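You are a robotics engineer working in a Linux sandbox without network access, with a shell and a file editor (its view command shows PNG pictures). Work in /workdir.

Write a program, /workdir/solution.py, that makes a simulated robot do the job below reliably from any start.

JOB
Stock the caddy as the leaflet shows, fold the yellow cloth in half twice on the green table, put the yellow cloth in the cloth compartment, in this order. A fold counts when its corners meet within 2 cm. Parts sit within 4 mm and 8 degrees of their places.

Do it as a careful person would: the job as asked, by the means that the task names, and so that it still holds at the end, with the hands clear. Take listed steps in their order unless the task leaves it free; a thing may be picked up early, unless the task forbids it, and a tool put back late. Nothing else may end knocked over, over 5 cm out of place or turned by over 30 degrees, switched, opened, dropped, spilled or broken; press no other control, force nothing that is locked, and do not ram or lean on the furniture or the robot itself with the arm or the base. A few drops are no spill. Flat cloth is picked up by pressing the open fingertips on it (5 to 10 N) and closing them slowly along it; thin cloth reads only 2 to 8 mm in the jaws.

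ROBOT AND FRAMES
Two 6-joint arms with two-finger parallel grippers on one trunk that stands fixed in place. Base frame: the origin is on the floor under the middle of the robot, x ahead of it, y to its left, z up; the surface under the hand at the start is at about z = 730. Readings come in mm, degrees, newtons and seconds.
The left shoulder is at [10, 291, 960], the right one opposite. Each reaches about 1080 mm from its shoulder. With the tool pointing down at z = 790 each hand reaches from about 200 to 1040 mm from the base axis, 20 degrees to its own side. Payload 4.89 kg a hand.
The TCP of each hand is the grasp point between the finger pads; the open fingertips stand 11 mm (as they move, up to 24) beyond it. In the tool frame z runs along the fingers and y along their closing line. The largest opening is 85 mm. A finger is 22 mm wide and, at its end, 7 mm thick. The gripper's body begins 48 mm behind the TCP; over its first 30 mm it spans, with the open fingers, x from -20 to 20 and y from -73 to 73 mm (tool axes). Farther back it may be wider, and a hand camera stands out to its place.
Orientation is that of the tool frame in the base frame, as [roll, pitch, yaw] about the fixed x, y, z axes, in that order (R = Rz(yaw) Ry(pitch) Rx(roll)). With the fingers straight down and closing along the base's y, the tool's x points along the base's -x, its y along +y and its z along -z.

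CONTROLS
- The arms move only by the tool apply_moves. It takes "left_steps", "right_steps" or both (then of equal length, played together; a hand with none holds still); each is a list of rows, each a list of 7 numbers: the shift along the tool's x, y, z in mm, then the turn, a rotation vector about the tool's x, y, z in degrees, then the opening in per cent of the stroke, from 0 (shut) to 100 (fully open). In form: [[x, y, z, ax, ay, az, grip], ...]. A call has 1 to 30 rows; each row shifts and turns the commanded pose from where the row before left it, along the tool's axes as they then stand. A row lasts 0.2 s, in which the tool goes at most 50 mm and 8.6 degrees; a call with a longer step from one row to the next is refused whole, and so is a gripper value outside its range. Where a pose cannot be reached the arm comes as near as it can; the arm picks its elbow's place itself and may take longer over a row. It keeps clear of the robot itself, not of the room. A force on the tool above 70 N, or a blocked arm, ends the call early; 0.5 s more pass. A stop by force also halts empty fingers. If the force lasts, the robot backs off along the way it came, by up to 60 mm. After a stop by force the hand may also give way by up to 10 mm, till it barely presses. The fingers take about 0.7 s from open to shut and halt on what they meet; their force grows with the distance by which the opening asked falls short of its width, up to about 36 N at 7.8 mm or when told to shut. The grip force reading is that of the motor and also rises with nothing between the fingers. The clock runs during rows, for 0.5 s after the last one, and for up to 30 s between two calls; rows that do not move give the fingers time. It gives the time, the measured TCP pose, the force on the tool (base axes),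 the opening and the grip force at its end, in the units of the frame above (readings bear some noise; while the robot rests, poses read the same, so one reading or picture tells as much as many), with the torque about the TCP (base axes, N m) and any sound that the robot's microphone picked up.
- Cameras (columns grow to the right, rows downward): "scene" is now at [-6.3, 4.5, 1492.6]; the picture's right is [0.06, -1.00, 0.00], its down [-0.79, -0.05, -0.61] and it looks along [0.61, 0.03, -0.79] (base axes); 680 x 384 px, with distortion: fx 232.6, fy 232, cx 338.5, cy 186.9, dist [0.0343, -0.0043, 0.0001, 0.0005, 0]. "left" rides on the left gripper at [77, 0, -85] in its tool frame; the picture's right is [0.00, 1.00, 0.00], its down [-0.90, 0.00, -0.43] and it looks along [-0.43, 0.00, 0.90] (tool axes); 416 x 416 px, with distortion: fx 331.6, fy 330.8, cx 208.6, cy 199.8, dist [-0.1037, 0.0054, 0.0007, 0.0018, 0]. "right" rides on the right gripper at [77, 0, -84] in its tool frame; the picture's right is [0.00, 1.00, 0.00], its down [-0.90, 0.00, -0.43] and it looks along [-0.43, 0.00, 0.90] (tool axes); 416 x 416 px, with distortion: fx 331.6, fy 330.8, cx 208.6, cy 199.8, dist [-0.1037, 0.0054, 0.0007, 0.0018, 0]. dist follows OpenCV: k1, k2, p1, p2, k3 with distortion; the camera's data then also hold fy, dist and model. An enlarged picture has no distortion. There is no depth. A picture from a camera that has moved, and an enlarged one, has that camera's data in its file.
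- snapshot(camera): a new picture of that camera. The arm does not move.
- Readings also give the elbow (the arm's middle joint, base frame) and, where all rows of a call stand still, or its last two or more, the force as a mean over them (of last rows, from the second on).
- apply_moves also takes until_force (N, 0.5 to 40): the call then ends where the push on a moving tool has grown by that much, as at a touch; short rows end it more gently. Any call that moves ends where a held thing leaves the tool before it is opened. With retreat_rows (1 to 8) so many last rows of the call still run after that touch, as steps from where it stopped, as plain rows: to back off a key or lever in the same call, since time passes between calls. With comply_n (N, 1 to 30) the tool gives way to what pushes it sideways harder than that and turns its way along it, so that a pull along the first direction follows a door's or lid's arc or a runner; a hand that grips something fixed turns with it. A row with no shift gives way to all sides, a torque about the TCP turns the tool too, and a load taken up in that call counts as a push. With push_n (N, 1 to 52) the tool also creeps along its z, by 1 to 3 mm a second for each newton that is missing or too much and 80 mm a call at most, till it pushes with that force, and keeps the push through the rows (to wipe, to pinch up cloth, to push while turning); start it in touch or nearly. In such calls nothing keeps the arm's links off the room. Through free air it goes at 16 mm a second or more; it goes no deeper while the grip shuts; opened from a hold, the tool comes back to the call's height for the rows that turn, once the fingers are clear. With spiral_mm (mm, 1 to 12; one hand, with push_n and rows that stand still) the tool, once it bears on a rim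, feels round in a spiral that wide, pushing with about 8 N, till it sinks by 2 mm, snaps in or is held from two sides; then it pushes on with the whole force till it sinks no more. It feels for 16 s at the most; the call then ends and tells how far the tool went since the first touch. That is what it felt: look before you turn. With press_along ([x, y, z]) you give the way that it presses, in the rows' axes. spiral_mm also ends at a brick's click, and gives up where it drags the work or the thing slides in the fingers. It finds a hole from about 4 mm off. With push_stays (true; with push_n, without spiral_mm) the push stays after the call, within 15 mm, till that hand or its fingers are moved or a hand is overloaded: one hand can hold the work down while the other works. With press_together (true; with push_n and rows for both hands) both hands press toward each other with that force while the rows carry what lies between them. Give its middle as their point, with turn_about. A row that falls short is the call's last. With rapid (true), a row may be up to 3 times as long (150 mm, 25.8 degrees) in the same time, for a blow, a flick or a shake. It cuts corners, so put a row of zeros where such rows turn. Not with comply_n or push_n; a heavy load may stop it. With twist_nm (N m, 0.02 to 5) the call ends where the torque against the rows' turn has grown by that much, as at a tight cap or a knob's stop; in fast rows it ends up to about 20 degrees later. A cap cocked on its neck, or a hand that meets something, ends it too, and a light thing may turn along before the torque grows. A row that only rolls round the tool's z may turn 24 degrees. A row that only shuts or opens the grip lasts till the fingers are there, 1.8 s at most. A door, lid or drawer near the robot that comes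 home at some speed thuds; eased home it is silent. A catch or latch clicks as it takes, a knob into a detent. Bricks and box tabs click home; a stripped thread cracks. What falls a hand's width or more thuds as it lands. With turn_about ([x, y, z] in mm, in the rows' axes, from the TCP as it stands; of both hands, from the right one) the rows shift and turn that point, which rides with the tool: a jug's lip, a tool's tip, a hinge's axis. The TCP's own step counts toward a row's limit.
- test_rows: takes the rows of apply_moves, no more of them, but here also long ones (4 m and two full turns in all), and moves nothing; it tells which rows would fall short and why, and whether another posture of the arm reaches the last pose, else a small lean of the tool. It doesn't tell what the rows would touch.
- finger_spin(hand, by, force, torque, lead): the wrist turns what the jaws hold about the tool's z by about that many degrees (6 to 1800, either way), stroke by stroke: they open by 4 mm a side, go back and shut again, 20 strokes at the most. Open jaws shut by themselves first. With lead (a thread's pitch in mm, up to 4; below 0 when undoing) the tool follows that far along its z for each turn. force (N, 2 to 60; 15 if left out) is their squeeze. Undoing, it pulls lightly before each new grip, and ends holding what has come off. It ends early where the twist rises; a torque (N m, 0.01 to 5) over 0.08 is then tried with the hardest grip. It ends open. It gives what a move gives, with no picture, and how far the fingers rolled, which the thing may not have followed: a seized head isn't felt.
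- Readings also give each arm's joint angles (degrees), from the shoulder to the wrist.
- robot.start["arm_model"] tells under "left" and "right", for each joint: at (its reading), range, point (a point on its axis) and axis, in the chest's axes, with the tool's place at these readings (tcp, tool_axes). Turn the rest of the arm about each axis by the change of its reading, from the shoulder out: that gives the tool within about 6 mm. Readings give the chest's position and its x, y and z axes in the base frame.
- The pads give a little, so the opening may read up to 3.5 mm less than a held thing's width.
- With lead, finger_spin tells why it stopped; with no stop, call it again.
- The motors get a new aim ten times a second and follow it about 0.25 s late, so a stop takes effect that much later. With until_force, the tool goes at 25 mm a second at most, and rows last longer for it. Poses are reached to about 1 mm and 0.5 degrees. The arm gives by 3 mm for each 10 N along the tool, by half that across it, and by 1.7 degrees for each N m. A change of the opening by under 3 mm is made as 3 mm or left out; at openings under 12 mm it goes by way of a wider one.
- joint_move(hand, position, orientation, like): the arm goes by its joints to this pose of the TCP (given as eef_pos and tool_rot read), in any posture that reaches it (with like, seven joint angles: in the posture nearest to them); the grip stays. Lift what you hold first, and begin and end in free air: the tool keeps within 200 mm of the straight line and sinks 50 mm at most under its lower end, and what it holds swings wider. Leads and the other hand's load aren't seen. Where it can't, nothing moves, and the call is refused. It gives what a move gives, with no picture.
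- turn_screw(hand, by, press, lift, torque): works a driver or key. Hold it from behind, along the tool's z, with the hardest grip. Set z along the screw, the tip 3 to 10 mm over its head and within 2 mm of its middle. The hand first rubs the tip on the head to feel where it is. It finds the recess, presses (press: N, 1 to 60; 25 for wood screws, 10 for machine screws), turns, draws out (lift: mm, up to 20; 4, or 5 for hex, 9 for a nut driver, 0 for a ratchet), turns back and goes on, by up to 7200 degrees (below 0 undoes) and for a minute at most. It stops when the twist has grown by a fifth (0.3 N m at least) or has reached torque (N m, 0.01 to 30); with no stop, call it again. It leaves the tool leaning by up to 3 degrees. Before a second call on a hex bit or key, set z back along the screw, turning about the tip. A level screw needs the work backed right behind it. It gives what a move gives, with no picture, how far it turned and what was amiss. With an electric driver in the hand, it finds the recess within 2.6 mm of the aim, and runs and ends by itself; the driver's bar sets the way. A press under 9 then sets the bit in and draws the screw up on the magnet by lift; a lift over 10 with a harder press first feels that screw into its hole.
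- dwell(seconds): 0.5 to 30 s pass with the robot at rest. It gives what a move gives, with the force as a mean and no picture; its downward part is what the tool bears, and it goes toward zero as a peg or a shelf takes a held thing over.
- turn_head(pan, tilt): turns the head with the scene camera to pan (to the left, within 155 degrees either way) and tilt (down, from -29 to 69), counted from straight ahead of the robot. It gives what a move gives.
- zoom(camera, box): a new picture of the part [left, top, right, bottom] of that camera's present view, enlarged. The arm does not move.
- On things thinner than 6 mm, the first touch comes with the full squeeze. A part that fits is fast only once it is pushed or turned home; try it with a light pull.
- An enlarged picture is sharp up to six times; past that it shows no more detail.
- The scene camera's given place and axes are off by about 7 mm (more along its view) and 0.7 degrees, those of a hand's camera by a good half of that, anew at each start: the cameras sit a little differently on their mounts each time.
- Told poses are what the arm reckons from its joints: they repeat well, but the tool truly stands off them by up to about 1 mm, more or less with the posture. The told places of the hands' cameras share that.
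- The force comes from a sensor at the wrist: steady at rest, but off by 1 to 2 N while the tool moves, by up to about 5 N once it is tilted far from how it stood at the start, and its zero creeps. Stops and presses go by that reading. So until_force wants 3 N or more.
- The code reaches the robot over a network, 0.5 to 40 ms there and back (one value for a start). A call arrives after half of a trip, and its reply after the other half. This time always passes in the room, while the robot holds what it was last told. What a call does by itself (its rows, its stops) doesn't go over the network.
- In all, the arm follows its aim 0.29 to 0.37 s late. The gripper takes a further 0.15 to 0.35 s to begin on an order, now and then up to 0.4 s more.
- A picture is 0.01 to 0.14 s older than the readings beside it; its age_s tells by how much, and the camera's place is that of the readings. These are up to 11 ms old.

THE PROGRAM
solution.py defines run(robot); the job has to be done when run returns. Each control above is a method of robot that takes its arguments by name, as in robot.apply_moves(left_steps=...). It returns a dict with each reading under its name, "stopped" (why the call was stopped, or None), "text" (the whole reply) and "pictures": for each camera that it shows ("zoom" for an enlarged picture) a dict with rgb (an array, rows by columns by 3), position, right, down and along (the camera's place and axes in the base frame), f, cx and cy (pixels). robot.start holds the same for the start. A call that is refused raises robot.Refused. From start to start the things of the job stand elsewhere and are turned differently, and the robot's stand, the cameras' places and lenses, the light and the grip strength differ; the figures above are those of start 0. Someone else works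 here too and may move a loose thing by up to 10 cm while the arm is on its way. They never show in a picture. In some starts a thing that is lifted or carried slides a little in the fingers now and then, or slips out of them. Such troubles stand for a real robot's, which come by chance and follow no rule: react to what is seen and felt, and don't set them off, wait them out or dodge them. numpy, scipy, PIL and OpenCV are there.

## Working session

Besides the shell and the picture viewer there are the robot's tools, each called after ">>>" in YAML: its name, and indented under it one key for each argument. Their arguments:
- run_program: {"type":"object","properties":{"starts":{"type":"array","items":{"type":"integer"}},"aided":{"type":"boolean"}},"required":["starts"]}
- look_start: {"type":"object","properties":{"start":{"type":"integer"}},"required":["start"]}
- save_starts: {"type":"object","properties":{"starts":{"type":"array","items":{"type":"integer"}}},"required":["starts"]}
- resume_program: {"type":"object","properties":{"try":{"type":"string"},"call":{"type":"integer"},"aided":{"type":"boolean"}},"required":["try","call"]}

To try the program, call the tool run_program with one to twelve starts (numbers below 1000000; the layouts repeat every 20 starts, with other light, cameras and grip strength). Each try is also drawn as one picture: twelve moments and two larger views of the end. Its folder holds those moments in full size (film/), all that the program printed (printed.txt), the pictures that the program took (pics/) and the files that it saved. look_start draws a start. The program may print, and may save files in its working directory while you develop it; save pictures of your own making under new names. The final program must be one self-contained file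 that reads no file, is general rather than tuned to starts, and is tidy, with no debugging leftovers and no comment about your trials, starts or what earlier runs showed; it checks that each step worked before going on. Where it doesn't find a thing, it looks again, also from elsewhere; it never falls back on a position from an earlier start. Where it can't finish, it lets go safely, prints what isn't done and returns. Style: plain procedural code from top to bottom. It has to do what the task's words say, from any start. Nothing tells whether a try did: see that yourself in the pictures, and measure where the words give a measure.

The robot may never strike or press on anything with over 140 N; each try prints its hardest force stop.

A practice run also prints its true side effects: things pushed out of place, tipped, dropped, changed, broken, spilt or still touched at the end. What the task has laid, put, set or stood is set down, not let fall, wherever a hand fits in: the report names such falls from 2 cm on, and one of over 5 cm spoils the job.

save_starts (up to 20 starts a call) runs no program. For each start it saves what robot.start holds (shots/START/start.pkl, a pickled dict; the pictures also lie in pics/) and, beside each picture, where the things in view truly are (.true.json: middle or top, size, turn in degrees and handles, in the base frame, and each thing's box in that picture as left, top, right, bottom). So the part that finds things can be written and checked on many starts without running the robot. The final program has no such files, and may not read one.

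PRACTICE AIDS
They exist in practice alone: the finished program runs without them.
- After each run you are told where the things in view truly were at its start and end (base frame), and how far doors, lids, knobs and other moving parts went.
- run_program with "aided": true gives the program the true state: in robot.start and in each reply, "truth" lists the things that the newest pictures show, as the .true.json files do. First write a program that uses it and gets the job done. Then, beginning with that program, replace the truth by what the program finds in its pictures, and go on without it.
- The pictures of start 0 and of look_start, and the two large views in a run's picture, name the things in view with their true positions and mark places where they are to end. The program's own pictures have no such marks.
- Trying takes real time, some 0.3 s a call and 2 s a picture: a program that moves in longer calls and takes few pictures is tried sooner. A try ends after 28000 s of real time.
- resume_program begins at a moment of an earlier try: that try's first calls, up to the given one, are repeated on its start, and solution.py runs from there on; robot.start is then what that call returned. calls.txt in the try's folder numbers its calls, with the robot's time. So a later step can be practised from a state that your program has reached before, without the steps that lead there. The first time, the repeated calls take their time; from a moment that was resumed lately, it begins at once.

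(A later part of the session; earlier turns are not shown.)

```bash
cd /workdir; ls; wc -l src/*.py dev/*.py; cat dev/x1.py; cat dev/x.py
```

```text
__pycache__
build.sh
cl.sh
dev
hang.sh
mont.py
pick.py
pics
runs
seq.py
seq2.py
shots
show.sh
show2.sh
solution.py
src
start0
sum.sh
xs.sh
   121 src/a_head.py
   213 src/b_move.py
    74 src/c_see.py
   266 src/d_find.py
   370 src/e_parts.py
   521 src/f_cloth.py
    14 src/z_run.py
    13 dev/arm.py
    24 dev/c1.py
    59 dev/cadfit.py
    29 dev/chooks.py
    38 dev/e1.py
    53 dev/e2.py
    14 dev/e3.py
    44 dev/e4.py
    12 dev/e5.py
    54 dev/e6.py
     9 dev/ed.py
   421 dev/f_cloth_025.py
   485 dev/f_cloth_028.py
   520 dev/f_cloth_029.py
   507 dev/f_cloth_030.py
   521 dev/f_cloth_031.py
    44 dev/fitprof.py
    57 dev/flat2.py
    79 dev/flat3.py
   158 dev/flat4.py
     8 dev/geo.py
    48 dev/hooks.py
    63 dev/lib0.py
   129 dev/lib1.py
   166 dev/lib2.py
   177 dev/lib3.py
   208 dev/lib4.py
     7 dev/load.py
    33 dev/m0.py
    34 dev/m1.py
    26 dev/m2.py
    38 dev/m3.py
    81 dev/m4.py
    22 dev/m5.py
    53 dev/m6.py
    49 dev/m7.py
    25 dev/m8.py
    14 dev/mkres.py
    13 dev/mkset.py
    25 dev/mock.py
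    10 dev/mock2.py
    20 dev/p1.py
    17 dev/peg.py
    25 dev/prof.py
    37 dev/r_flat.py
     8 dev/r_fold.py
     5 dev/res.py
    36 dev/sc.py
    26 dev/sc2.py
    36 dev/t10.py
    18 dev/t11.py
    15 dev/t12.py
     9 dev/t13.py
    25 dev/t14.py
    13 dev/t15.py
    18 dev/t16.py
    23 dev/t17.py
    15 dev/t18.py
    10 dev/t4.py
    13 dev/t5.py
    10 dev/t6.py
    13 dev/t7.py
    29 dev/t8.py
    18 dev/t9.py
    22 dev/tcl.py
    22 dev/tfind.py
    11 dev/th.py
    14 dev/tr.py
    62 dev/two.py
     5 dev/tx.py
    65 dev/x.py
    13 dev/x1.py
  6602 total
_KEY='c'
def run(robot):
    _resume(robot); W=work_area()
    strip=cloth_in(snapshot('left'),W,330,1,4); v=_variant(4)
    fold2_one(strip,66,64,20); q=look_at_cloth(W,8); c=corners_of(q); end=W+[55,-55]
    diag=unit(unit(c[0]-c[1])+unit(c[2]-c[1])); tip=tip_of(q,-diag)
    if v==0: e,inward=hem_edge(q,18); plow(e,inward,44,8,6,14); carry_corner(inward,end,125)
    if v==1: plow(tip,diag,56,6,5,14); inward=diag; carry_corner(diag,end,160)
    if v==2:
        spot=tip+30*diag; R=down(heading(diag)-180); inward=diag
        move({'left':approach('left',spot,R,84)},wait=1); press({'left':spot},8); T('pressed'); P('pressed'); slide_fingers({'left':0*diag},84,0,0,ease=1); T('shut'); P('shut'); carry_corner(diag,end,160)
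    if v==3: e,inward=hem_edge(q,28); plow(e,inward,32,6,8,14); carry_corner(inward,end,130)
    release(); pat(_corners().mean(0)[:2],heading(S['aim']['left'][1][:,1])-90); q=look_at_cloth(W,8)

def _resume(robot):
    begin(robot); call('snapshot',camera='left')
    S.update(caddy=np.array([703.2,-39.8,0.03]),table=(502.2,-439.8,704.2),leaflet=(np.array([931.2,36.2,730.0]),7.5),mount={'left':np.array([0.84,1.43,2.3,0.10,0.14,-0.41]),'right':np.array([2.3,-1.7,1.6,-0.34,-0.29,-0.11])}); _stocked(); log('NOTE',_tm.strftime('%X')); S['flat']=False
def T(tag,h='left'):
    O=_corners(); p,R=measured(h); f=p+R[:,2]*finger_length(width(h))
    log('T',tag.ljust(8),'t',S['reply']['time'],'tip',(f-[0,0,730]).round().astype(int),'w',width(h),'F',force(h),'M',np.array(S['reply'][h+'_ft_torque']),'|',*['(%4d %4d %3d)'%(c[0],c[1],c[2]-730) for c in O],'max',max(_gaps()),'open',_T['yellow cloth']['lies_open'])
_SN=[0]
def P(tag,cam='left'):
    _SN[0]+=1; im=call('snapshot',camera=cam)['pictures'][cam]['rgb'][...,::-1].copy(); cv2.putText(im,tag,(4,16),0,.6,(255,255,255),2); cv2.imwrite(f'x{_SN[0]:02d}.png',im)
def slide_fingers(shifts, first, last, rise, pace=6, ease=2):
    openings = [*np.linspace(first, max(last, 12), int(abs(last - first) / pace) + 1)[1:], last, last, last]
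    ways = {}
    for hand, shift in shifts.items():
        p, R = S['aim'][hand]; shift=np.append(shift,0)[:3]
        ways[hand] = [(p + shift * (opening - first) / (last - first) + UP * np.interp(opening, (12, 24), (ease, 0)) -
                       0.85 * (finger_length(opening) - finger_length(first)) * R[:, 2], R, opening) for opening in openings]
        ways[hand].append((ways[hand][-1][0] + UP * rise,))
    move(ways)
def fold2_one(strip,off=58,opening=64,N=8):
    c=corners_of(strip); angle=heading(c[2]-c[1]); spot=(c[1]+c[2])/2+off*way(angle+90)
    start=np.array([S['table'][0]+170,work_area()[1]-80]); holds={'left':down(-90)}; ahead=way(270)
    pinch({'left':(spot,down(angle-90),(0,0))},opening,N,5); T('pinch2')
    carry_cloth([holding_at(holds,0,spot,130,angle),holding_at(holds,0,start,125)],step=30,wait=2); T('hang2')
    L=98; path=[(0,L-3,0),(0.28,L-22,0),(0.78,38,24),(1,12,40)]
    carry_cloth([holding_at(holds,0,start-s*143*ahead,z,90,tipped(ahead,l)) for s,z,l in path],step=18,wait=1); T('laid2')
    back=flat(-ahead)*52
    move({'left':[(shifted('left',UP*4),None,14),(None,),(None,),(shifted('left',back+UP*24),),(shifted('left',back+UP*120),)]},step=20); T('free2')
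def plow(edge,inward,opening,out,roll,N,steps=False,yaw=None):
    spot=edge+(opening/2-out)*inward; yaw=heading(inward)-90 if yaw is None else yaw
    R=tipped(inward,roll)@down(yaw)
    move({'left':approach('left',spot,R,opening)},wait=1)
    press({'left':spot},N,(opening/2+8)*np.sin(np.radians(roll))); T('pressed')
    d=flat(inward)-UP*np.sin(np.radians(roll))
    if steps:
        P('pressed')
        for a,b in ((opening,opening-14),(opening-14,opening-28)):
            slide_fingers({'left':d*(a-b)/2},a,b,0); T('part'); P('part')
        opening-=28
    slide_fingers({'left':d*opening/2},opening,0,0,ease=1); T('shut'); P('shut')
def lay_held(end,ahead,L,floor=0):
    """the held edge ends at end; the cloth lies ahead of it"""
    holds={'left':down(-90)}; a=heading(ahead); f=fingertips('left')[:2]; R=S['aim']['left'][1]
    carry_cloth([{'left':stretched_to('left',f+s*ahead,z,down(heading(R[:,1])-90))} for s,z in((0,12),(35,70),(95,L+45))]+[holding_at(holds,0,end+(L+25)*ahead,L+45,a)],step=25,wait=2); T('hang'); P('hang')
    carry_cloth([holding_at(holds,0,end+b*ahead,z+floor,a) for b,z in((L+22,L+2),(L-8,L-14),(40,45),(0,10))],step=18,wait=1); T('laid'); P('laid')
def release():
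    move({'left':[(shifted('left',UP*2),None,18),(None,),(None,),(None,),(lifted('left',110),)]},step=15); T('free'); P('free')
def hem_edge(q,inset):
    c=corners_of(q); along=unit(c[1]-c[0]); inward=way(heading(along)+90)
    far=(q[0]@along).max(); near=q[0][abs(q[0]@along-(far-inset))<25]
    return (far-inset)*along+(near@inward).min()*inward,inward
def _variant(n):
    import os
    try:
        f='/tmp/variant_%s'%_KEY; k=int(open(f).read()) if os.path.exists(f) else 0; open(f,'w').write(str(k+1))
    except Exception as e: k=os.urandom(1)[0]
    log('NOTE variant',k); return k%n
def pat(spot,yaw,N=6):
    R=down(yaw); move({'left':[(None,R,0),fingertips_at(spot,45,R),(None,),(None,),fingertips_at(spot,12,R)]},step=20,wait=1)
    press({'left':spot},N,5); T('patted'); go('left',lifted('left',110),opening=40); T('off'); P('off')
def tip_of(q,outward): return q[0][np.argmax(q[0]@outward)]
def carry_corner(ahead,end,L):
    R=down(heading(S['aim']['left'][1][:,1])-90); f=fingertips('left')[:2]; st=lambda p,z:{'left':stretched_to('left',p,z,R)}
    carry_cloth([st(f+s*ahead,z) for s,z in((0,12),(0.3*L,0.6*L),(0.8*L,L+25))]+[st(end+(L+25)*ahead,L+25)],step=25,wait=2); T('hang'); P('hang')
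    carry_cloth([st(end+b*ahead,z) for b,z in((L+22,L+2),(L-8,L-14),(0.4*L,0.42*L),(0,8))],step=18,wait=1); T('laid'); P('laid')
```

>>> resume_program:
  try: "025_start5"
  call: 86
  aided: true

```text
start 5: the program ran to its end; ended at 274 s after 33 calls; force stops 0; side effects: none; picture: runs/037_start5/film.png
truly, at the start (base frame, mm): contact spray can middle [603.0, -238.0, 778.0], turned -55.0 degrees; screen cleaner middle [935.0, -224.0, 775.0], turned 111.0 degrees; dusting brush middle [939.0, -348.0, 768.0], turned -150.0 degrees; solder dispenser middle [886.0, -276.0, 761.0], turned -124.0 degrees; heat paste middle [729.0, -316.0, 749.0], turned -25.0 degrees; orange tape roll middle [640.0, -322.0, 739.0], turned 114.0 degrees; fuse pack middle [712.0, -202.0, 745.0], turned -67.0 degrees; yellow cloth middle [738.0, 242.0, 749.0], its own corners [[654.0, 287.0, 731.0], [688.0, 223.0, 730.0], [808.0, 166.0, 731.0], [713.0, 296.0, 733.0]], 22% lying open; green table top [848.0, 127.0, 730.0], turned -90.0 degrees; cloth compartment top [769.0, -40.0, 736.0], turned -90.0 degrees; grey caddy middle [703.0, -40.0, 744.0], turned -90.0 degrees
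truly, at the end (base frame, mm): contact spray can middle [603.0, -238.0, 778.0], turned -55.0 degrees; screen cleaner middle [935.0, -224.0, 775.0], turned 111.0 degrees; dusting brush middle [939.0, -348.0, 768.0], turned -150.0 degrees; solder dispenser middle [886.0, -276.0, 761.0], turned -124.0 degrees; heat paste middle [729.0, -316.0, 749.0], turned -25.0 degrees; orange tape roll middle [640.0, -322.0, 739.0], turned 114.0 degrees; fuse pack middle [712.0, -202.0, 745.0], turned -67.0 degrees; yellow cloth middle [688.0, 265.0, 739.0], its own corners [[721.0, 201.0, 731.0], [743.0, 191.0, 731.0], [743.0, 181.0, 736.0], [746.0, 220.0, 731.0]], 24% lying open; green table top [848.0, 127.0, 730.0], turned -90.0 degrees; cloth compartment top [769.0, -40.0, 736.0], turned -90.0 degrees; grey caddy middle [703.0, -40.0, 744.0], turned -90.0 degrees
```

>>> resume_program:
  try: "025_start5"
  call: 86
  aided: true

```text
start 5: the program ran to its end; ended at 272 s after 33 calls; force stops 0; side effects: none; picture: runs/038_start5/film.png
truly, at the start (base frame, mm): contact spray can middle [603.0, -238.0, 778.0], turned -55.0 degrees; screen cleaner middle [935.0, -224.0, 775.0], turned 111.0 degrees; dusting brush middle [939.0, -348.0, 768.0], turned -150.0 degrees; solder dispenser middle [886.0, -276.0, 761.0], turned -124.0 degrees; heat paste middle [729.0, -316.0, 749.0], turned -25.0 degrees; orange tape roll middle [640.0, -322.0, 739.0], turned 114.0 degrees; fuse pack middle [712.0, -202.0, 745.0], turned -67.0 degrees; yellow cloth middle [738.0, 242.0, 749.0], its own corners [[654.0, 287.0, 731.0], [688.0, 223.0, 730.0], [808.0, 166.0, 731.0], [713.0, 296.0, 733.0]], 22% lying open; green table top [848.0, 127.0, 730.0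], turned -90.0 degrees; cloth compartment top [769.0, -40.0, 736.0], turned -90.0 degrees; grey caddy middle [703.0, -40.0, 744.0], turned -90.0 degrees
truly, at the end (base frame, mm): contact spray can middle [603.0, -238.0, 778.0], turned -55.0 degrees; screen cleaner middle [935.0, -224.0, 775.0], turned 111.0 degrees; dusting brush middle [939.0, -348.0, 768.0], turned -150.0 degrees; solder dispenser middle [886.0, -276.0, 761.0], turned -124.0 degrees; heat paste middle [729.0, -316.0, 749.0], turned -25.0 degrees; orange tape roll middle [640.0, -322.0, 739.0], turned 114.0 degrees; fuse pack middle [712.0, -202.0, 745.0], turned -67.0 degrees; yellow cloth middle [687.0, 246.0, 740.0], its own corners [[734.0, 160.0, 739.0], [752.0, 174.0, 731.0], [753.0, 174.0, 734.0], [703.0, 317.0, 731.0]], 27% lying open; green table top [848.0, 127.0, 730.0], turned -90.0 degrees; cloth compartment top [769.0, -40.0, 736.0], turned -90.0 degrees; grey caddy middle [703.0, -40.0, 744.0], turned -90.0 degrees
```

>>> resume_program:
  try: "025_start5"
  call: 86
  aided: true

```text
start 5: the program ran to its end; ended at 276 s after 32 calls; force stops 0; side effects: none; picture: runs/039_start5/film.png
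truly, at the start (base frame, mm): contact spray can middle [603.0, -238.0, 778.0], turned -55.0 degrees; screen cleaner middle [935.0, -224.0, 775.0], turned 111.0 degrees; dusting brush middle [939.0, -348.0, 768.0], turned -150.0 degrees; solder dispenser middle [886.0, -276.0, 761.0], turned -124.0 degrees; heat paste middle [729.0, -316.0, 749.0], turned -25.0 degrees; orange tape roll middle [640.0, -322.0, 739.0], turned 114.0 degrees; fuse pack middle [712.0, -202.0, 745.0], turned -67.0 degrees; yellow cloth middle [738.0, 242.0, 749.0], its own corners [[654.0, 287.0, 731.0], [688.0, 223.0, 730.0], [808.0, 166.0, 731.0], [713.0, 296.0, 733.0]], 22% lying open; green table top [848.0, 127.0, 730.0], turned -90.0 degrees; cloth compartment top [769.0, -40.0, 736.0], turned -90.0 degrees; grey caddy middle [703.0, -40.0, 744.0], turned -90.0 degrees
truly, at the end (base frame, mm): contact spray can middle [603.0, -238.0, 778.0], turned -55.0 degrees; screen cleaner middle [935.0, -224.0, 775.0], turned 111.0 degrees; dusting brush middle [939.0, -348.0, 768.0], turned -150.0 degrees; solder dispenser middle [886.0, -276.0, 761.0], turned -124.0 degrees; heat paste middle [729.0, -316.0, 749.0], turned -25.0 degrees; orange tape roll middle [640.0, -322.0, 739.0], turned 114.0 degrees; fuse pack middle [712.0, -202.0, 745.0], turned -67.0 degrees; yellow cloth middle [689.0, 236.0, 740.0], its own corners [[758.0, 202.0, 731.0], [749.0, 176.0, 731.0], [760.0, 179.0, 744.0], [747.0, 189.0, 732.0]], 23% lying open; green table top [848.0, 127.0, 730.0], turned -90.0 degrees; cloth compartment top [769.0, -40.0, 736.0], turned -90.0 degrees; grey caddy middle [703.0, -40.0, 744.0], turned -90.0 degrees
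```

>>> resume_program:
  try: "025_start5"
  call: 86
  aided: true

```text
start 5: the program ran to its end; ended at 269 s after 34 calls; force stops 0; side effects: none; picture: runs/040_start5/film.png
truly, at the start (base frame, mm): contact spray can middle [603.0, -238.0, 778.0], turned -55.0 degrees; screen cleaner middle [935.0, -224.0, 775.0], turned 111.0 degrees; dusting brush middle [939.0, -348.0, 768.0], turned -150.0 degrees; solder dispenser middle [886.0, -276.0, 761.0], turned -124.0 degrees; heat paste middle [729.0, -316.0, 749.0], turned -25.0 degrees; orange tape roll middle [640.0, -322.0, 739.0], turned 114.0 degrees; fuse pack middle [712.0, -202.0, 745.0], turned -67.0 degrees; yellow cloth middle [738.0, 242.0, 749.0], its own corners [[654.0, 287.0, 731.0], [688.0, 223.0, 730.0], [808.0, 166.0, 731.0], [713.0, 296.0, 733.0]], 22% lying open; green table top [848.0, 127.0, 730.0], turned -90.0 degrees; cloth compartment top [769.0, -40.0, 736.0], turned -90.0 degrees; grey caddy middle [703.0, -40.0, 744.0], turned -90.0 degrees
truly, at the end (base frame, mm): contact spray can middle [603.0, -238.0, 778.0], turned -55.0 degrees; screen cleaner middle [935.0, -224.0, 775.0], turned 111.0 degrees; dusting brush middle [939.0, -348.0, 768.0], turned -150.0 degrees; solder dispenser middle [886.0, -276.0, 761.0], turned -124.0 degrees; heat paste middle [729.0, -316.0, 749.0], turned -25.0 degrees; orange tape roll middle [640.0, -322.0, 739.0], turned 114.0 degrees; fuse pack middle [712.0, -202.0, 745.0], turned -67.0 degrees; yellow cloth middle [679.0, 274.0, 736.0], its own corners [[728.0, 200.0, 731.0], [746.0, 220.0, 731.0], [759.0, 208.0, 731.0], [737.0, 221.0, 731.0]], 26% lying open; green table top [848.0, 127.0, 730.0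], turned -90.0 degrees; cloth compartment top [769.0, -40.0, 736.0], turned -90.0 degrees; grey caddy middle [703.0, -40.0, 744.0], turned -90.0 degrees
```

```bash
cd /workdir; cat src/a_head.py src/b_move.py src/c_see.py src/z_run.py
```

```text
"""Stock the caddy, fold the yellow cloth in half twice and lay it in the cloth compartment.

Lengths are in mm and angles in degrees. A pose is a position and a rotation matrix in the base frame.
"""
from functools import cache

import cv2
import numpy as np
from scipy.ndimage import map_coordinates
from scipy.optimize import least_squares
from scipy.spatial.transform import Rotation

TABLE = 730.0
UP = np.array([0.0, 0.0, 1.0])
HANDS = ('left', 'right')
SIDE = {'left': 1, 'right': -1}
CAMERA = np.array([77.0, 0.0, -85.0])
PARKED = {'left': (430, 480, 1050), 'right': (400, -640, 1050)}

# The parts, in the leaflet's order. shape: convex pieces from the foot up, each a colour and (height, radius) pairs.
# place: the holder's middle and the height of its rim, in the caddy's frame. rim: the rim's radius.
# hold: the fingertips' height on the part. width: what the jaws close on.
PARTS = {
    'dusting brush': dict(
        shape=[('brown', [(0, 12.4), (35, 12.4), (39, 10.5)]), (None, [(39, 9.8), (49, 9.8)]),
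               ('dark', [(49, 9.8), (70.5, 13), (74.5, 9.7)])],
        place=(-54.1, -59.6, 27.8), rim=15.2, hold=26, width=26),
    'screen cleaner': dict(
        shape=[('blue', [(0, 15), (54, 15), (62, 13), (68, 9)]), ('white', [(65, 10), (87.5, 10), (88.5, 9)])],
        place=(-54.1, 0.2, 27.8), rim=17.7, hold=36, width=30),
    'contact spray can': dict(
        shape=[('red', [(0, 17.5), (63, 17.5)]), (None, [(63, 17.5), (74, 15.8)]),
               ('red', [(73, 15.8), (93, 15.8), (95, 14.3)])],
        place=(-54.1, 60.0, 27.8), rim=20.1, hold=46, width=35),
    'fuse pack': dict(
        shape=[('yellow', [(0, 1), (29, 1)])],
        place=(-116.7, -2.8, 17.6), rim=0, hold=15, width=22),
    'tape roll': dict(
        shape=[('orange', [(0, 26), (18.4, 26)])],
        place=(-117.0, 54.5, 23.0), rim=0, hold=6, width=52),
    'heat paste': dict(
        shape=[('grey', [(0, 14), (36, 14)]), ('white', [(36, 14), (37, 14)])],
        place=(-130.8, -44.6, 19.7), rim=16.5, hold=18, width=28),
    'solder dispenser': dict(
        shape=[('green', [(0, 9.7), (51, 9.7)]), ('dark', [(51, 10.3), (59, 10.3), (61, 7)])],
        place=(-100.0, -70.2, 23.8), rim=12.5, hold=32, width=21),
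}
JAW_ROOM = 11.0
FUSE_HALF = (24.7, 10.7)
CADDY_HALF = (155.0, 93.0)
CADDY_FLOOR = 6.0
COMPARTMENT = np.array([66.0, 0.0, CADDY_FLOOR])
CLOTH = 274.0

# Ranges of greenness, warmth and lightness (see tones).
COLOURS = {
    'table': ((0.11, 0.30), (-0.12, 0.12), (-1.5, 0.9)),
    'grey': ((-0.08, 0.09), (0.02, 0.38), (-1.5, 1.5)),
    'red': ((-1.0, -0.11), (0.25, 2.5), (-2.0, 1.5)),
    'orange': ((-0.14, 0.16), (0.5, 2.5), (-1.2, 1.5)),
    'yellow': ((0.15, 1.0), (0.45, 2.5), (-1.3, 1.5)),
    'brown': ((-0.03, 0.18), (0.42, 1.05), (-1.3, 0.15)),
    'blue': ((-0.1, 0.25), (-2.0, -0.25), (-2.0, 1.0)),
    'green': ((0.27, 1.0), (-0.3, 0.25), (-1.8, -0.1)),
    'white': ((-0.07, 0.10), (0.08, 0.38), (-0.2, 1.5)),
    'dark': ((-0.08, 0.11), (0.0, 0.40), (-2.2, -0.2)),
}

S = {}  # the robot, its last readings and what is known of the table


# ---------------------------------------------------------------- geometry

def norm(v):
    return float(np.linalg.norm(v))


def unit(v):
    return np.asarray(v, float) / (norm(v) + 1e-12)


def heading(v):
    return float(np.degrees(np.arctan2(v[1], v[0])))


def way(angle):
    return np.array([np.cos(np.radians(angle)), np.sin(np.radians(angle))])


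def wrap(angle, period=360):
    return (angle + period / 2) % period - period / 2


def flat(xy, z=0.0):
    return np.array([xy[0], xy[1], z], float)


def turn(vector):
    return Rotation.from_rotvec(np.radians(vector)).as_matrix()


def spin(angle):
    return turn([0, 0, angle])


def down(yaw=0.0, lean=0.0):
    """Fingers down with the camera behind them; yaw and lean turn and tip them ahead."""
    return spin(yaw) @ np.diag([-1.0, 1.0, -1.0]) @ turn([0, -lean, 0])


def tipped(direction, angle):
    """The rotation that leans downward fingers toward a level direction."""
    d = unit(direction)
    return turn(angle * np.array([d[1], -d[0], 0]))


def grid(half, step):
    """Level shifts on a square grid."""
    ticks = np.arange(-half, half + step / 2, step)
    return np.stack(np.meshgrid(ticks, ticks, [0.0], indexing='ij'), -1).reshape(-1, 3)


# ---------------------------------------------------------------- the arms

def shoulder(hand):
    return np.array([60.0, 420.0 * SIDE[hand], 960.0])


def wrist(hand, p, R):
    """The wrist's middle seen from the shoulder, the normal of the arm's plane and the axis that bends the wrist."""
    centre = p - 242 * R[:, 2] - shoulder(hand)
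    swing = heading(centre) + SIDE[hand] * np.degrees(np.arcsin(min(1.0, 134 / norm(centre[:2]))))
    normal = flat(way(swing + 90))
    return centre, normal, unit(np.cross(R[:, 2], normal))


def stretch_and_roll(hand, p, R):
    """How far the arm has to stretch for a pose, and the angle of its last joint."""
    centre, normal, axis = wrist(hand, p, R)
    span = centre - 100 * axis
    roll = np.degrees(np.arctan2(-R[:, 0] @ np.cross(axis, R[:, 2]), -R[:, 0] @ axis))
    return norm(span - normal * (span @ normal)), SIDE[hand] * roll


def reachable(hand, p, R):
    stretch, roll = stretch_and_roll(hand, p, R)
    return stretch < 803 and abs(roll) < 160


def arm_line(hand, p, R):
    """Points along the arm from the elbow to the gripper's body."""
    centre, normal, axis = wrist(hand, p, R)
    bend = centre - 100 * axis
    forearm = bend + SIDE[hand] * 127 * normal
    span = forearm - normal * (forearm @ normal)
    length = min(norm(span), 816)
    along = (length ** 2 + 425 ** 2 - 392 ** 2) / (2 * length)
    elbow = along * unit(span) + np.sqrt(max(0, 425 ** 2 - along ** 2)) * np.cross(unit(span), normal)
    joints = [elbow, forearm, bend, centre, centre + 142 * R[:, 2]]
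    return shoulder(hand) + np.vstack([np.linspace(a, b, 8) for a, b in zip(joints, joints[1:])])


def lines_apart(one, other):
    """Whether the two arms, given by their lines, have room beside each other."""
    return np.linalg.norm(one[:, None] - other, axis=2).min() > 135


def finger_length(opening):
    """How far the fingertips stand beyond the TCP."""
    return np.sqrt(57.15 ** 2 - (opening / 2 - 4.9) ** 2) - 32.9


@cache
def hand_points(opening):
    """Points all over the fingers, the gripper, the camera and the wrist, in the tool frame."""
    tip, jaw = finger_length(opening), opening / 2
    boxes = [((-11, 11), (jaw, jaw + 8), (tip - 20, tip)), ((-11, 11), (jaw, jaw + 14), (tip - 40, tip - 20)),
             ((-14, 14), (jaw, jaw + 28), (-48, tip - 40)), ((-20, 20), (0, max(jaw + 31, 62)), (-78, -48)),
             ((-38, 38), (0, 50), (-150, -78)), ((50, 102), (0, 23), (-115, -74)), ((-45, 45), (0, 45), (-290, -150))]
    half = np.vstack([np.stack(np.meshgrid(*[np.linspace(a, b, int((b - a) / 14) + 2) for a, b in box]), -1).reshape(-1, 3)
                      for box in boxes])
    return np.vstack([half, half * [1, -1, 1]])


def box_gap(local, half):
    beyond = abs(local) - half
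    return (np.linalg.norm(np.maximum(beyond, 0), axis=1) + np.minimum(beyond.max(1), 0)).min()


def clearance(points, but=None):
    """The least distance from the points to the caddy, the leaflet and the parts."""
    foot, angle = S['leaflet']
    gaps = [box_gap((points - in_caddy([0, 0, 12])) @ spin(S['caddy'][2]), (*CADDY_HALF, 12)),
            box_gap((points - foot) @ spin(angle) @ turn([0, 20, 0]) - [70, 0, 141], (76, 216, 147))]
    for name, pose in S['parts'].items():
        if name != but:
            local = (points - middle(name, pose)) @ pose[1]
            if name == 'fuse pack':
                gaps.append(box_gap(local, (*FUSE_HALF, height(name) / 2)))
            else:
                gaps.append(box_gap(np.c_[np.hypot(local[:, 0], local[:, 1]), local[:, 2]], (radius(name), height(name) / 2)))
    return min(gaps)


def call(control, **arguments):
    reply = getattr(S['robot'], control)(**arguments)
    if 'left_eef_pos' in reply:
        S['reply'] = reply
    return reply


def width(hand):
    return S['reply'][hand + '_width']


def force(hand):
    return np.array(S['reply'][hand + '_ft_force'], float)


def measured(hand):
    angles = S['reply'][hand + '_tool_rot']
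    return np.array(S['reply'][hand + '_eef_pos'], float), Rotation.from_euler('xyz', angles, degrees=True).as_matrix()


def move(ways, step=45, wait=0, **options):
    """Move hands together along straight lines. ways gives each hand's stations (position, rotation, opening),
    where None or nothing keeps a value. Tells whether the move ran to its end."""
    aims = {hand: S['aim'][hand] for hand in ways}
    rows = {hand: [] for hand in ways}
    for stations in zip(*ways.values()):
        legs, count = {}, 1
        for hand, station in zip(ways, stations):
            p, R, opening = (*station, None, None)[:3]
            p0, R0 = aims[hand]
            aims[hand] = (p0 if p is None else np.array(p, float), R0 if R is None else R)
            if opening is not None:
                S['grip'][hand] = float(np.clip(opening / 0.85, 0, 100))
            legs[hand] = (R0, aims[hand][0] - p0, Rotation.from_matrix(R0.T @ aims[hand][1]).as_rotvec(degrees=True))
            count = max(count, int(np.ceil(norm(legs[hand][1]) / step)), int(np.ceil(norm(legs[hand][2]) / 8)))
        for hand, (R0, shift, rotation) in legs.items():
            rows[hand] += [[*(shift @ R0 @ turn(rotation * i / count) / count).tolist(), *(rotation / count).tolist(),
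                            S['grip'][hand]] for i in range(count)]
    for hand in ways:
        rows[hand] += [[0, 0, 0, 0, 0, 0, S['grip'][hand]]] * wait
    for first in range(0, len(rows[hand]), 30):
        steps = {hand + '_steps': rows[hand][first:first + 30] for hand in ways}
        if call('apply_moves', **steps, **options)['stopped']:
            break
    misses = {hand: norm(measured(hand)[0] - aims[hand][0]) for hand in ways}
    for hand in ways:
        exact = not S['reply']['stopped'] and 'push_n' not in options and misses[hand] < 8
        S['aim'][hand] = aims[hand] if exact else measured(hand)
    return not S['reply']['stopped'] and max(misses.values()) < 25


def go(hand, p=None, R=None, opening=None, **options):
    return move({hand: [(p, R, opening)]}, **options)


def shifted(hand, shift):
    return S['aim'][hand][0] + shift


def lifted(hand, z):
    """The hand's position, raised to a height over the table if it is lower."""
    return shifted(hand, UP * max(0.0, TABLE + z - S['aim'][hand][0][2]))


def route(hand, start, goal):
    """Stations from one pose to another that turn the last joint through its middle, not against its stop."""
    first, last = (stretch_and_roll(hand, *pose)[1] for pose in (start, goal))
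    if abs(last - first) < 140:
        return [goal]
    return [((start[0] + goal[0]) / 2, goal[1] @ spin(SIDE[hand] * (last - first) / 2)), goal]


def along_route(stations):
    """Poses on the way through the stations."""
    for (p0, R0), (p1, R1) in zip(stations, stations[1:]):
        rotation = Rotation.from_matrix(R0.T @ R1).as_rotvec(degrees=True)
        for share in np.linspace(0, 1, int(norm(p1 - p0) / 25 + norm(rotation) / 20) + 2):
            yield p0 + share * (p1 - p0), R0 @ turn(share * rotation)


def ways_apart(ways):
    """Whether both arms have room beside each other as they go through their stations together."""
    for share in np.arange(0.25, len(ways['left']), 0.25):
        lines = []
        for hand in HANDS:
            (p0, R0), (p1, R1) = (station[:2] for station in ([S['aim'][hand]] + ways[hand])[int(share):int(share) + 2])
            rotation = Rotation.from_matrix(R0.T @ R1).as_rotvec(degrees=True)
            lines.append(arm_line(hand, p0 + share % 1 * (p1 - p0), R0 @ turn(share % 1 * rotation)))
        if not lines_apart(*lines):
            return False
    return True


def travel(hand, p, R, opening=None, then=()):
    """Take an empty hand to a pose over the things on the table, and on through further stations."""
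    points = hand_points(85)
    for z in (150, 220, 290, 360):
        first = (lifted(hand, z), S['aim'][hand][1])
        stations = [first] + route(hand, first, (p + UP * max(0, TABLE + z - p[2]), R))
        if 'leaflet' not in S or min(clearance(q + points @ A.T) for q, A in along_route(stations)) > 8:
            break
    stations = [first] + [(q, A, opening) for q, A in stations[1:] + [(p, R)]]
    return move({hand: stations + list(then)}, wait=1)


def park(hand):
    travel(hand, np.array(PARKED[hand], float), down())


def view(point, R, distance):
    """The pose from which a hand's camera sees a point a little above the picture's middle."""
    return point - R @ (CAMERA + distance * np.array([-0.27, 0, 0.963])), R


def snapshot(hand):
    return remounted(call('snapshot', camera=hand)['pictures'][hand], S['mount'][hand])


def head_picture(point=None, size=0):
    """The head's whole picture, or an enlarged one that spans about this size around a point."""
    if point is None:
        pic = S['wide'] = call('snapshot', camera='scene')['pictures']['scene']
    else:
        wide = S['wide']
        u, v = project(wide, point - S['head shift'])
        half = size / 2 * wide['f'] / ((point - wide['position']) @ wide['along'])
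        box = np.clip([u - 1.77 * half, v - half, u + 1.77 * half, v + half], 0, wide['rgb'].shape[1::-1] * 2)
        pic = call('zoom', camera='scene', box=[int(edge) for edge in box])['pictures']['zoom']
    return dict(pic, position=pic['position'] + S['head shift'])


# ---------------------------------------------------------------- pictures

def project(pic, points):
    rays = np.asarray(points, float) - pic['position']
    depth = np.maximum(rays @ pic['along'], 1.0)
    x, y = rays @ pic['right'] / depth, rays @ pic['down'] / depth
    if pic.get('dist') is not None:
        k1, k2, p1, p2 = pic['dist'][:4]
        r2 = np.minimum(x * x + y * y, 3.0)
        radial = 1 + k1 * r2 + k2 * r2 * r2
        x, y = x * radial + 2 * p1 * x * y + p2 * (r2 + 2 * x * x), y * radial + p1 * (r2 + 2 * y * y) + 2 * p2 * x * y
    return np.stack([pic['f'] * x + pic['cx'], pic.get('fy', pic['f']) * y + pic['cy']], -1)


def sample(image, pixels, outside=0.0):
    return map_coordinates(image, [pixels[..., 1], pixels[..., 0]], order=1, cval=outside)


def remounted(pic, error):
    """The picture with its camera shifted and turned by the error of its mount."""
    axes = np.array([pic['right'], pic['down'], pic['along']])
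    right, downward, along = turn(error[3:]) @ axes
    return dict(pic, position=pic['position'] + error[:3] @ axes, right=right, down=downward, along=along)


def tones(pic):
    """Greenness, warmth and lightness of each pixel; the last two are counted from the table's."""
    if 'tones' not in pic:
        r, g, b = np.log(cv2.GaussianBlur(pic['rgb'].astype(np.float32), (0, 0), 0.8) + 8).transpose(2, 0, 1)
        green, warm, light = g - (r + b) / 2, r - b, (r + g + b) / 3
        table = (green > 0.13) & (green < 0.42) & (g > r + 0.08) & (g > b - 0.05)
        if table.mean() > 0.01:
            warm, light = warm - np.median(warm[table]), light - np.median(light[table])
        else:
            warm, light = warm + 0.25, light - np.median(light)
        pic['tones'] = green, warm, light
    return pic['tones']


def coloured(pic, colour):
    """How well each pixel shows a colour, from 0 to 1."""
    if colour not in pic:
        fits = [np.clip(0.5 + np.minimum(tone - low, high - tone) / blur, 0, 1)
                for tone, (low, high), blur in zip(tones(pic), COLOURS[colour], (0.05, 0.1, 0.25))]
        pic[colour] = fits[0] * fits[1] * fits[2]
    return pic[colour]


def sweep(pic, image, points, shifts, outside=0.0):
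    """The image's mean over the points, for each shift of them."""
    return sample(image, project(pic, shifts[:, None] + points), outside).mean(1)


def trace(pic, pixels, normals, span, ridge=0.0):
    """The clearest edge, or bright ridge of this half width, within a span along each normal, and its strength."""
    if 'soft' not in pic:
        pic['soft'] = np.sqrt(cv2.GaussianBlur(pic['rgb'].astype(np.float32), (0, 0), 0.7) + 8).transpose(2, 0, 1)
    steps = np.arange(-span, span + 0.1, 0.25)

    def read(offset):
        where = pixels[:, None] + (steps + offset)[:, None] * normals[:, None]
        return np.array([sample(channel, where, np.nan) for channel in pic['soft']])

    if ridge:
        middle, before, after = (np.log(read(offset).mean(0)) for offset in (0, -ridge, ridge))
        strength = 28 * np.minimum(middle - before, middle - after) + 6 * (2 * middle - before - after)
    else:
        strength = np.linalg.norm(read(1.0) - read(-1.0), axis=0)
    strength = np.nan_to_num(strength)
    best = (strength * (1 - 0.3 * (steps / span) ** 2)).argmax(1)
    peak = strength[np.arange(len(best)), best] * ((best > 0) & (best < len(steps) - 1))
    return pixels + steps[best, None] * normals, peak


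def begin(robot):
    S.clear()
    S.update({'robot': robot, 'reply': robot.start, 'parts': {}, 'stocked': [], 'dropped': set(), 'head shift': np.zeros(3),
              'mount': {hand: np.zeros(6) for hand in HANDS}, 'grip': {hand: 100.0 for hand in HANDS}})
    S['aim'] = {hand: measured(hand) for hand in HANDS}


def run(robot):
    begin(robot)
    survey()
    for name in PARTS:
        stock(name)
    park('right')
```

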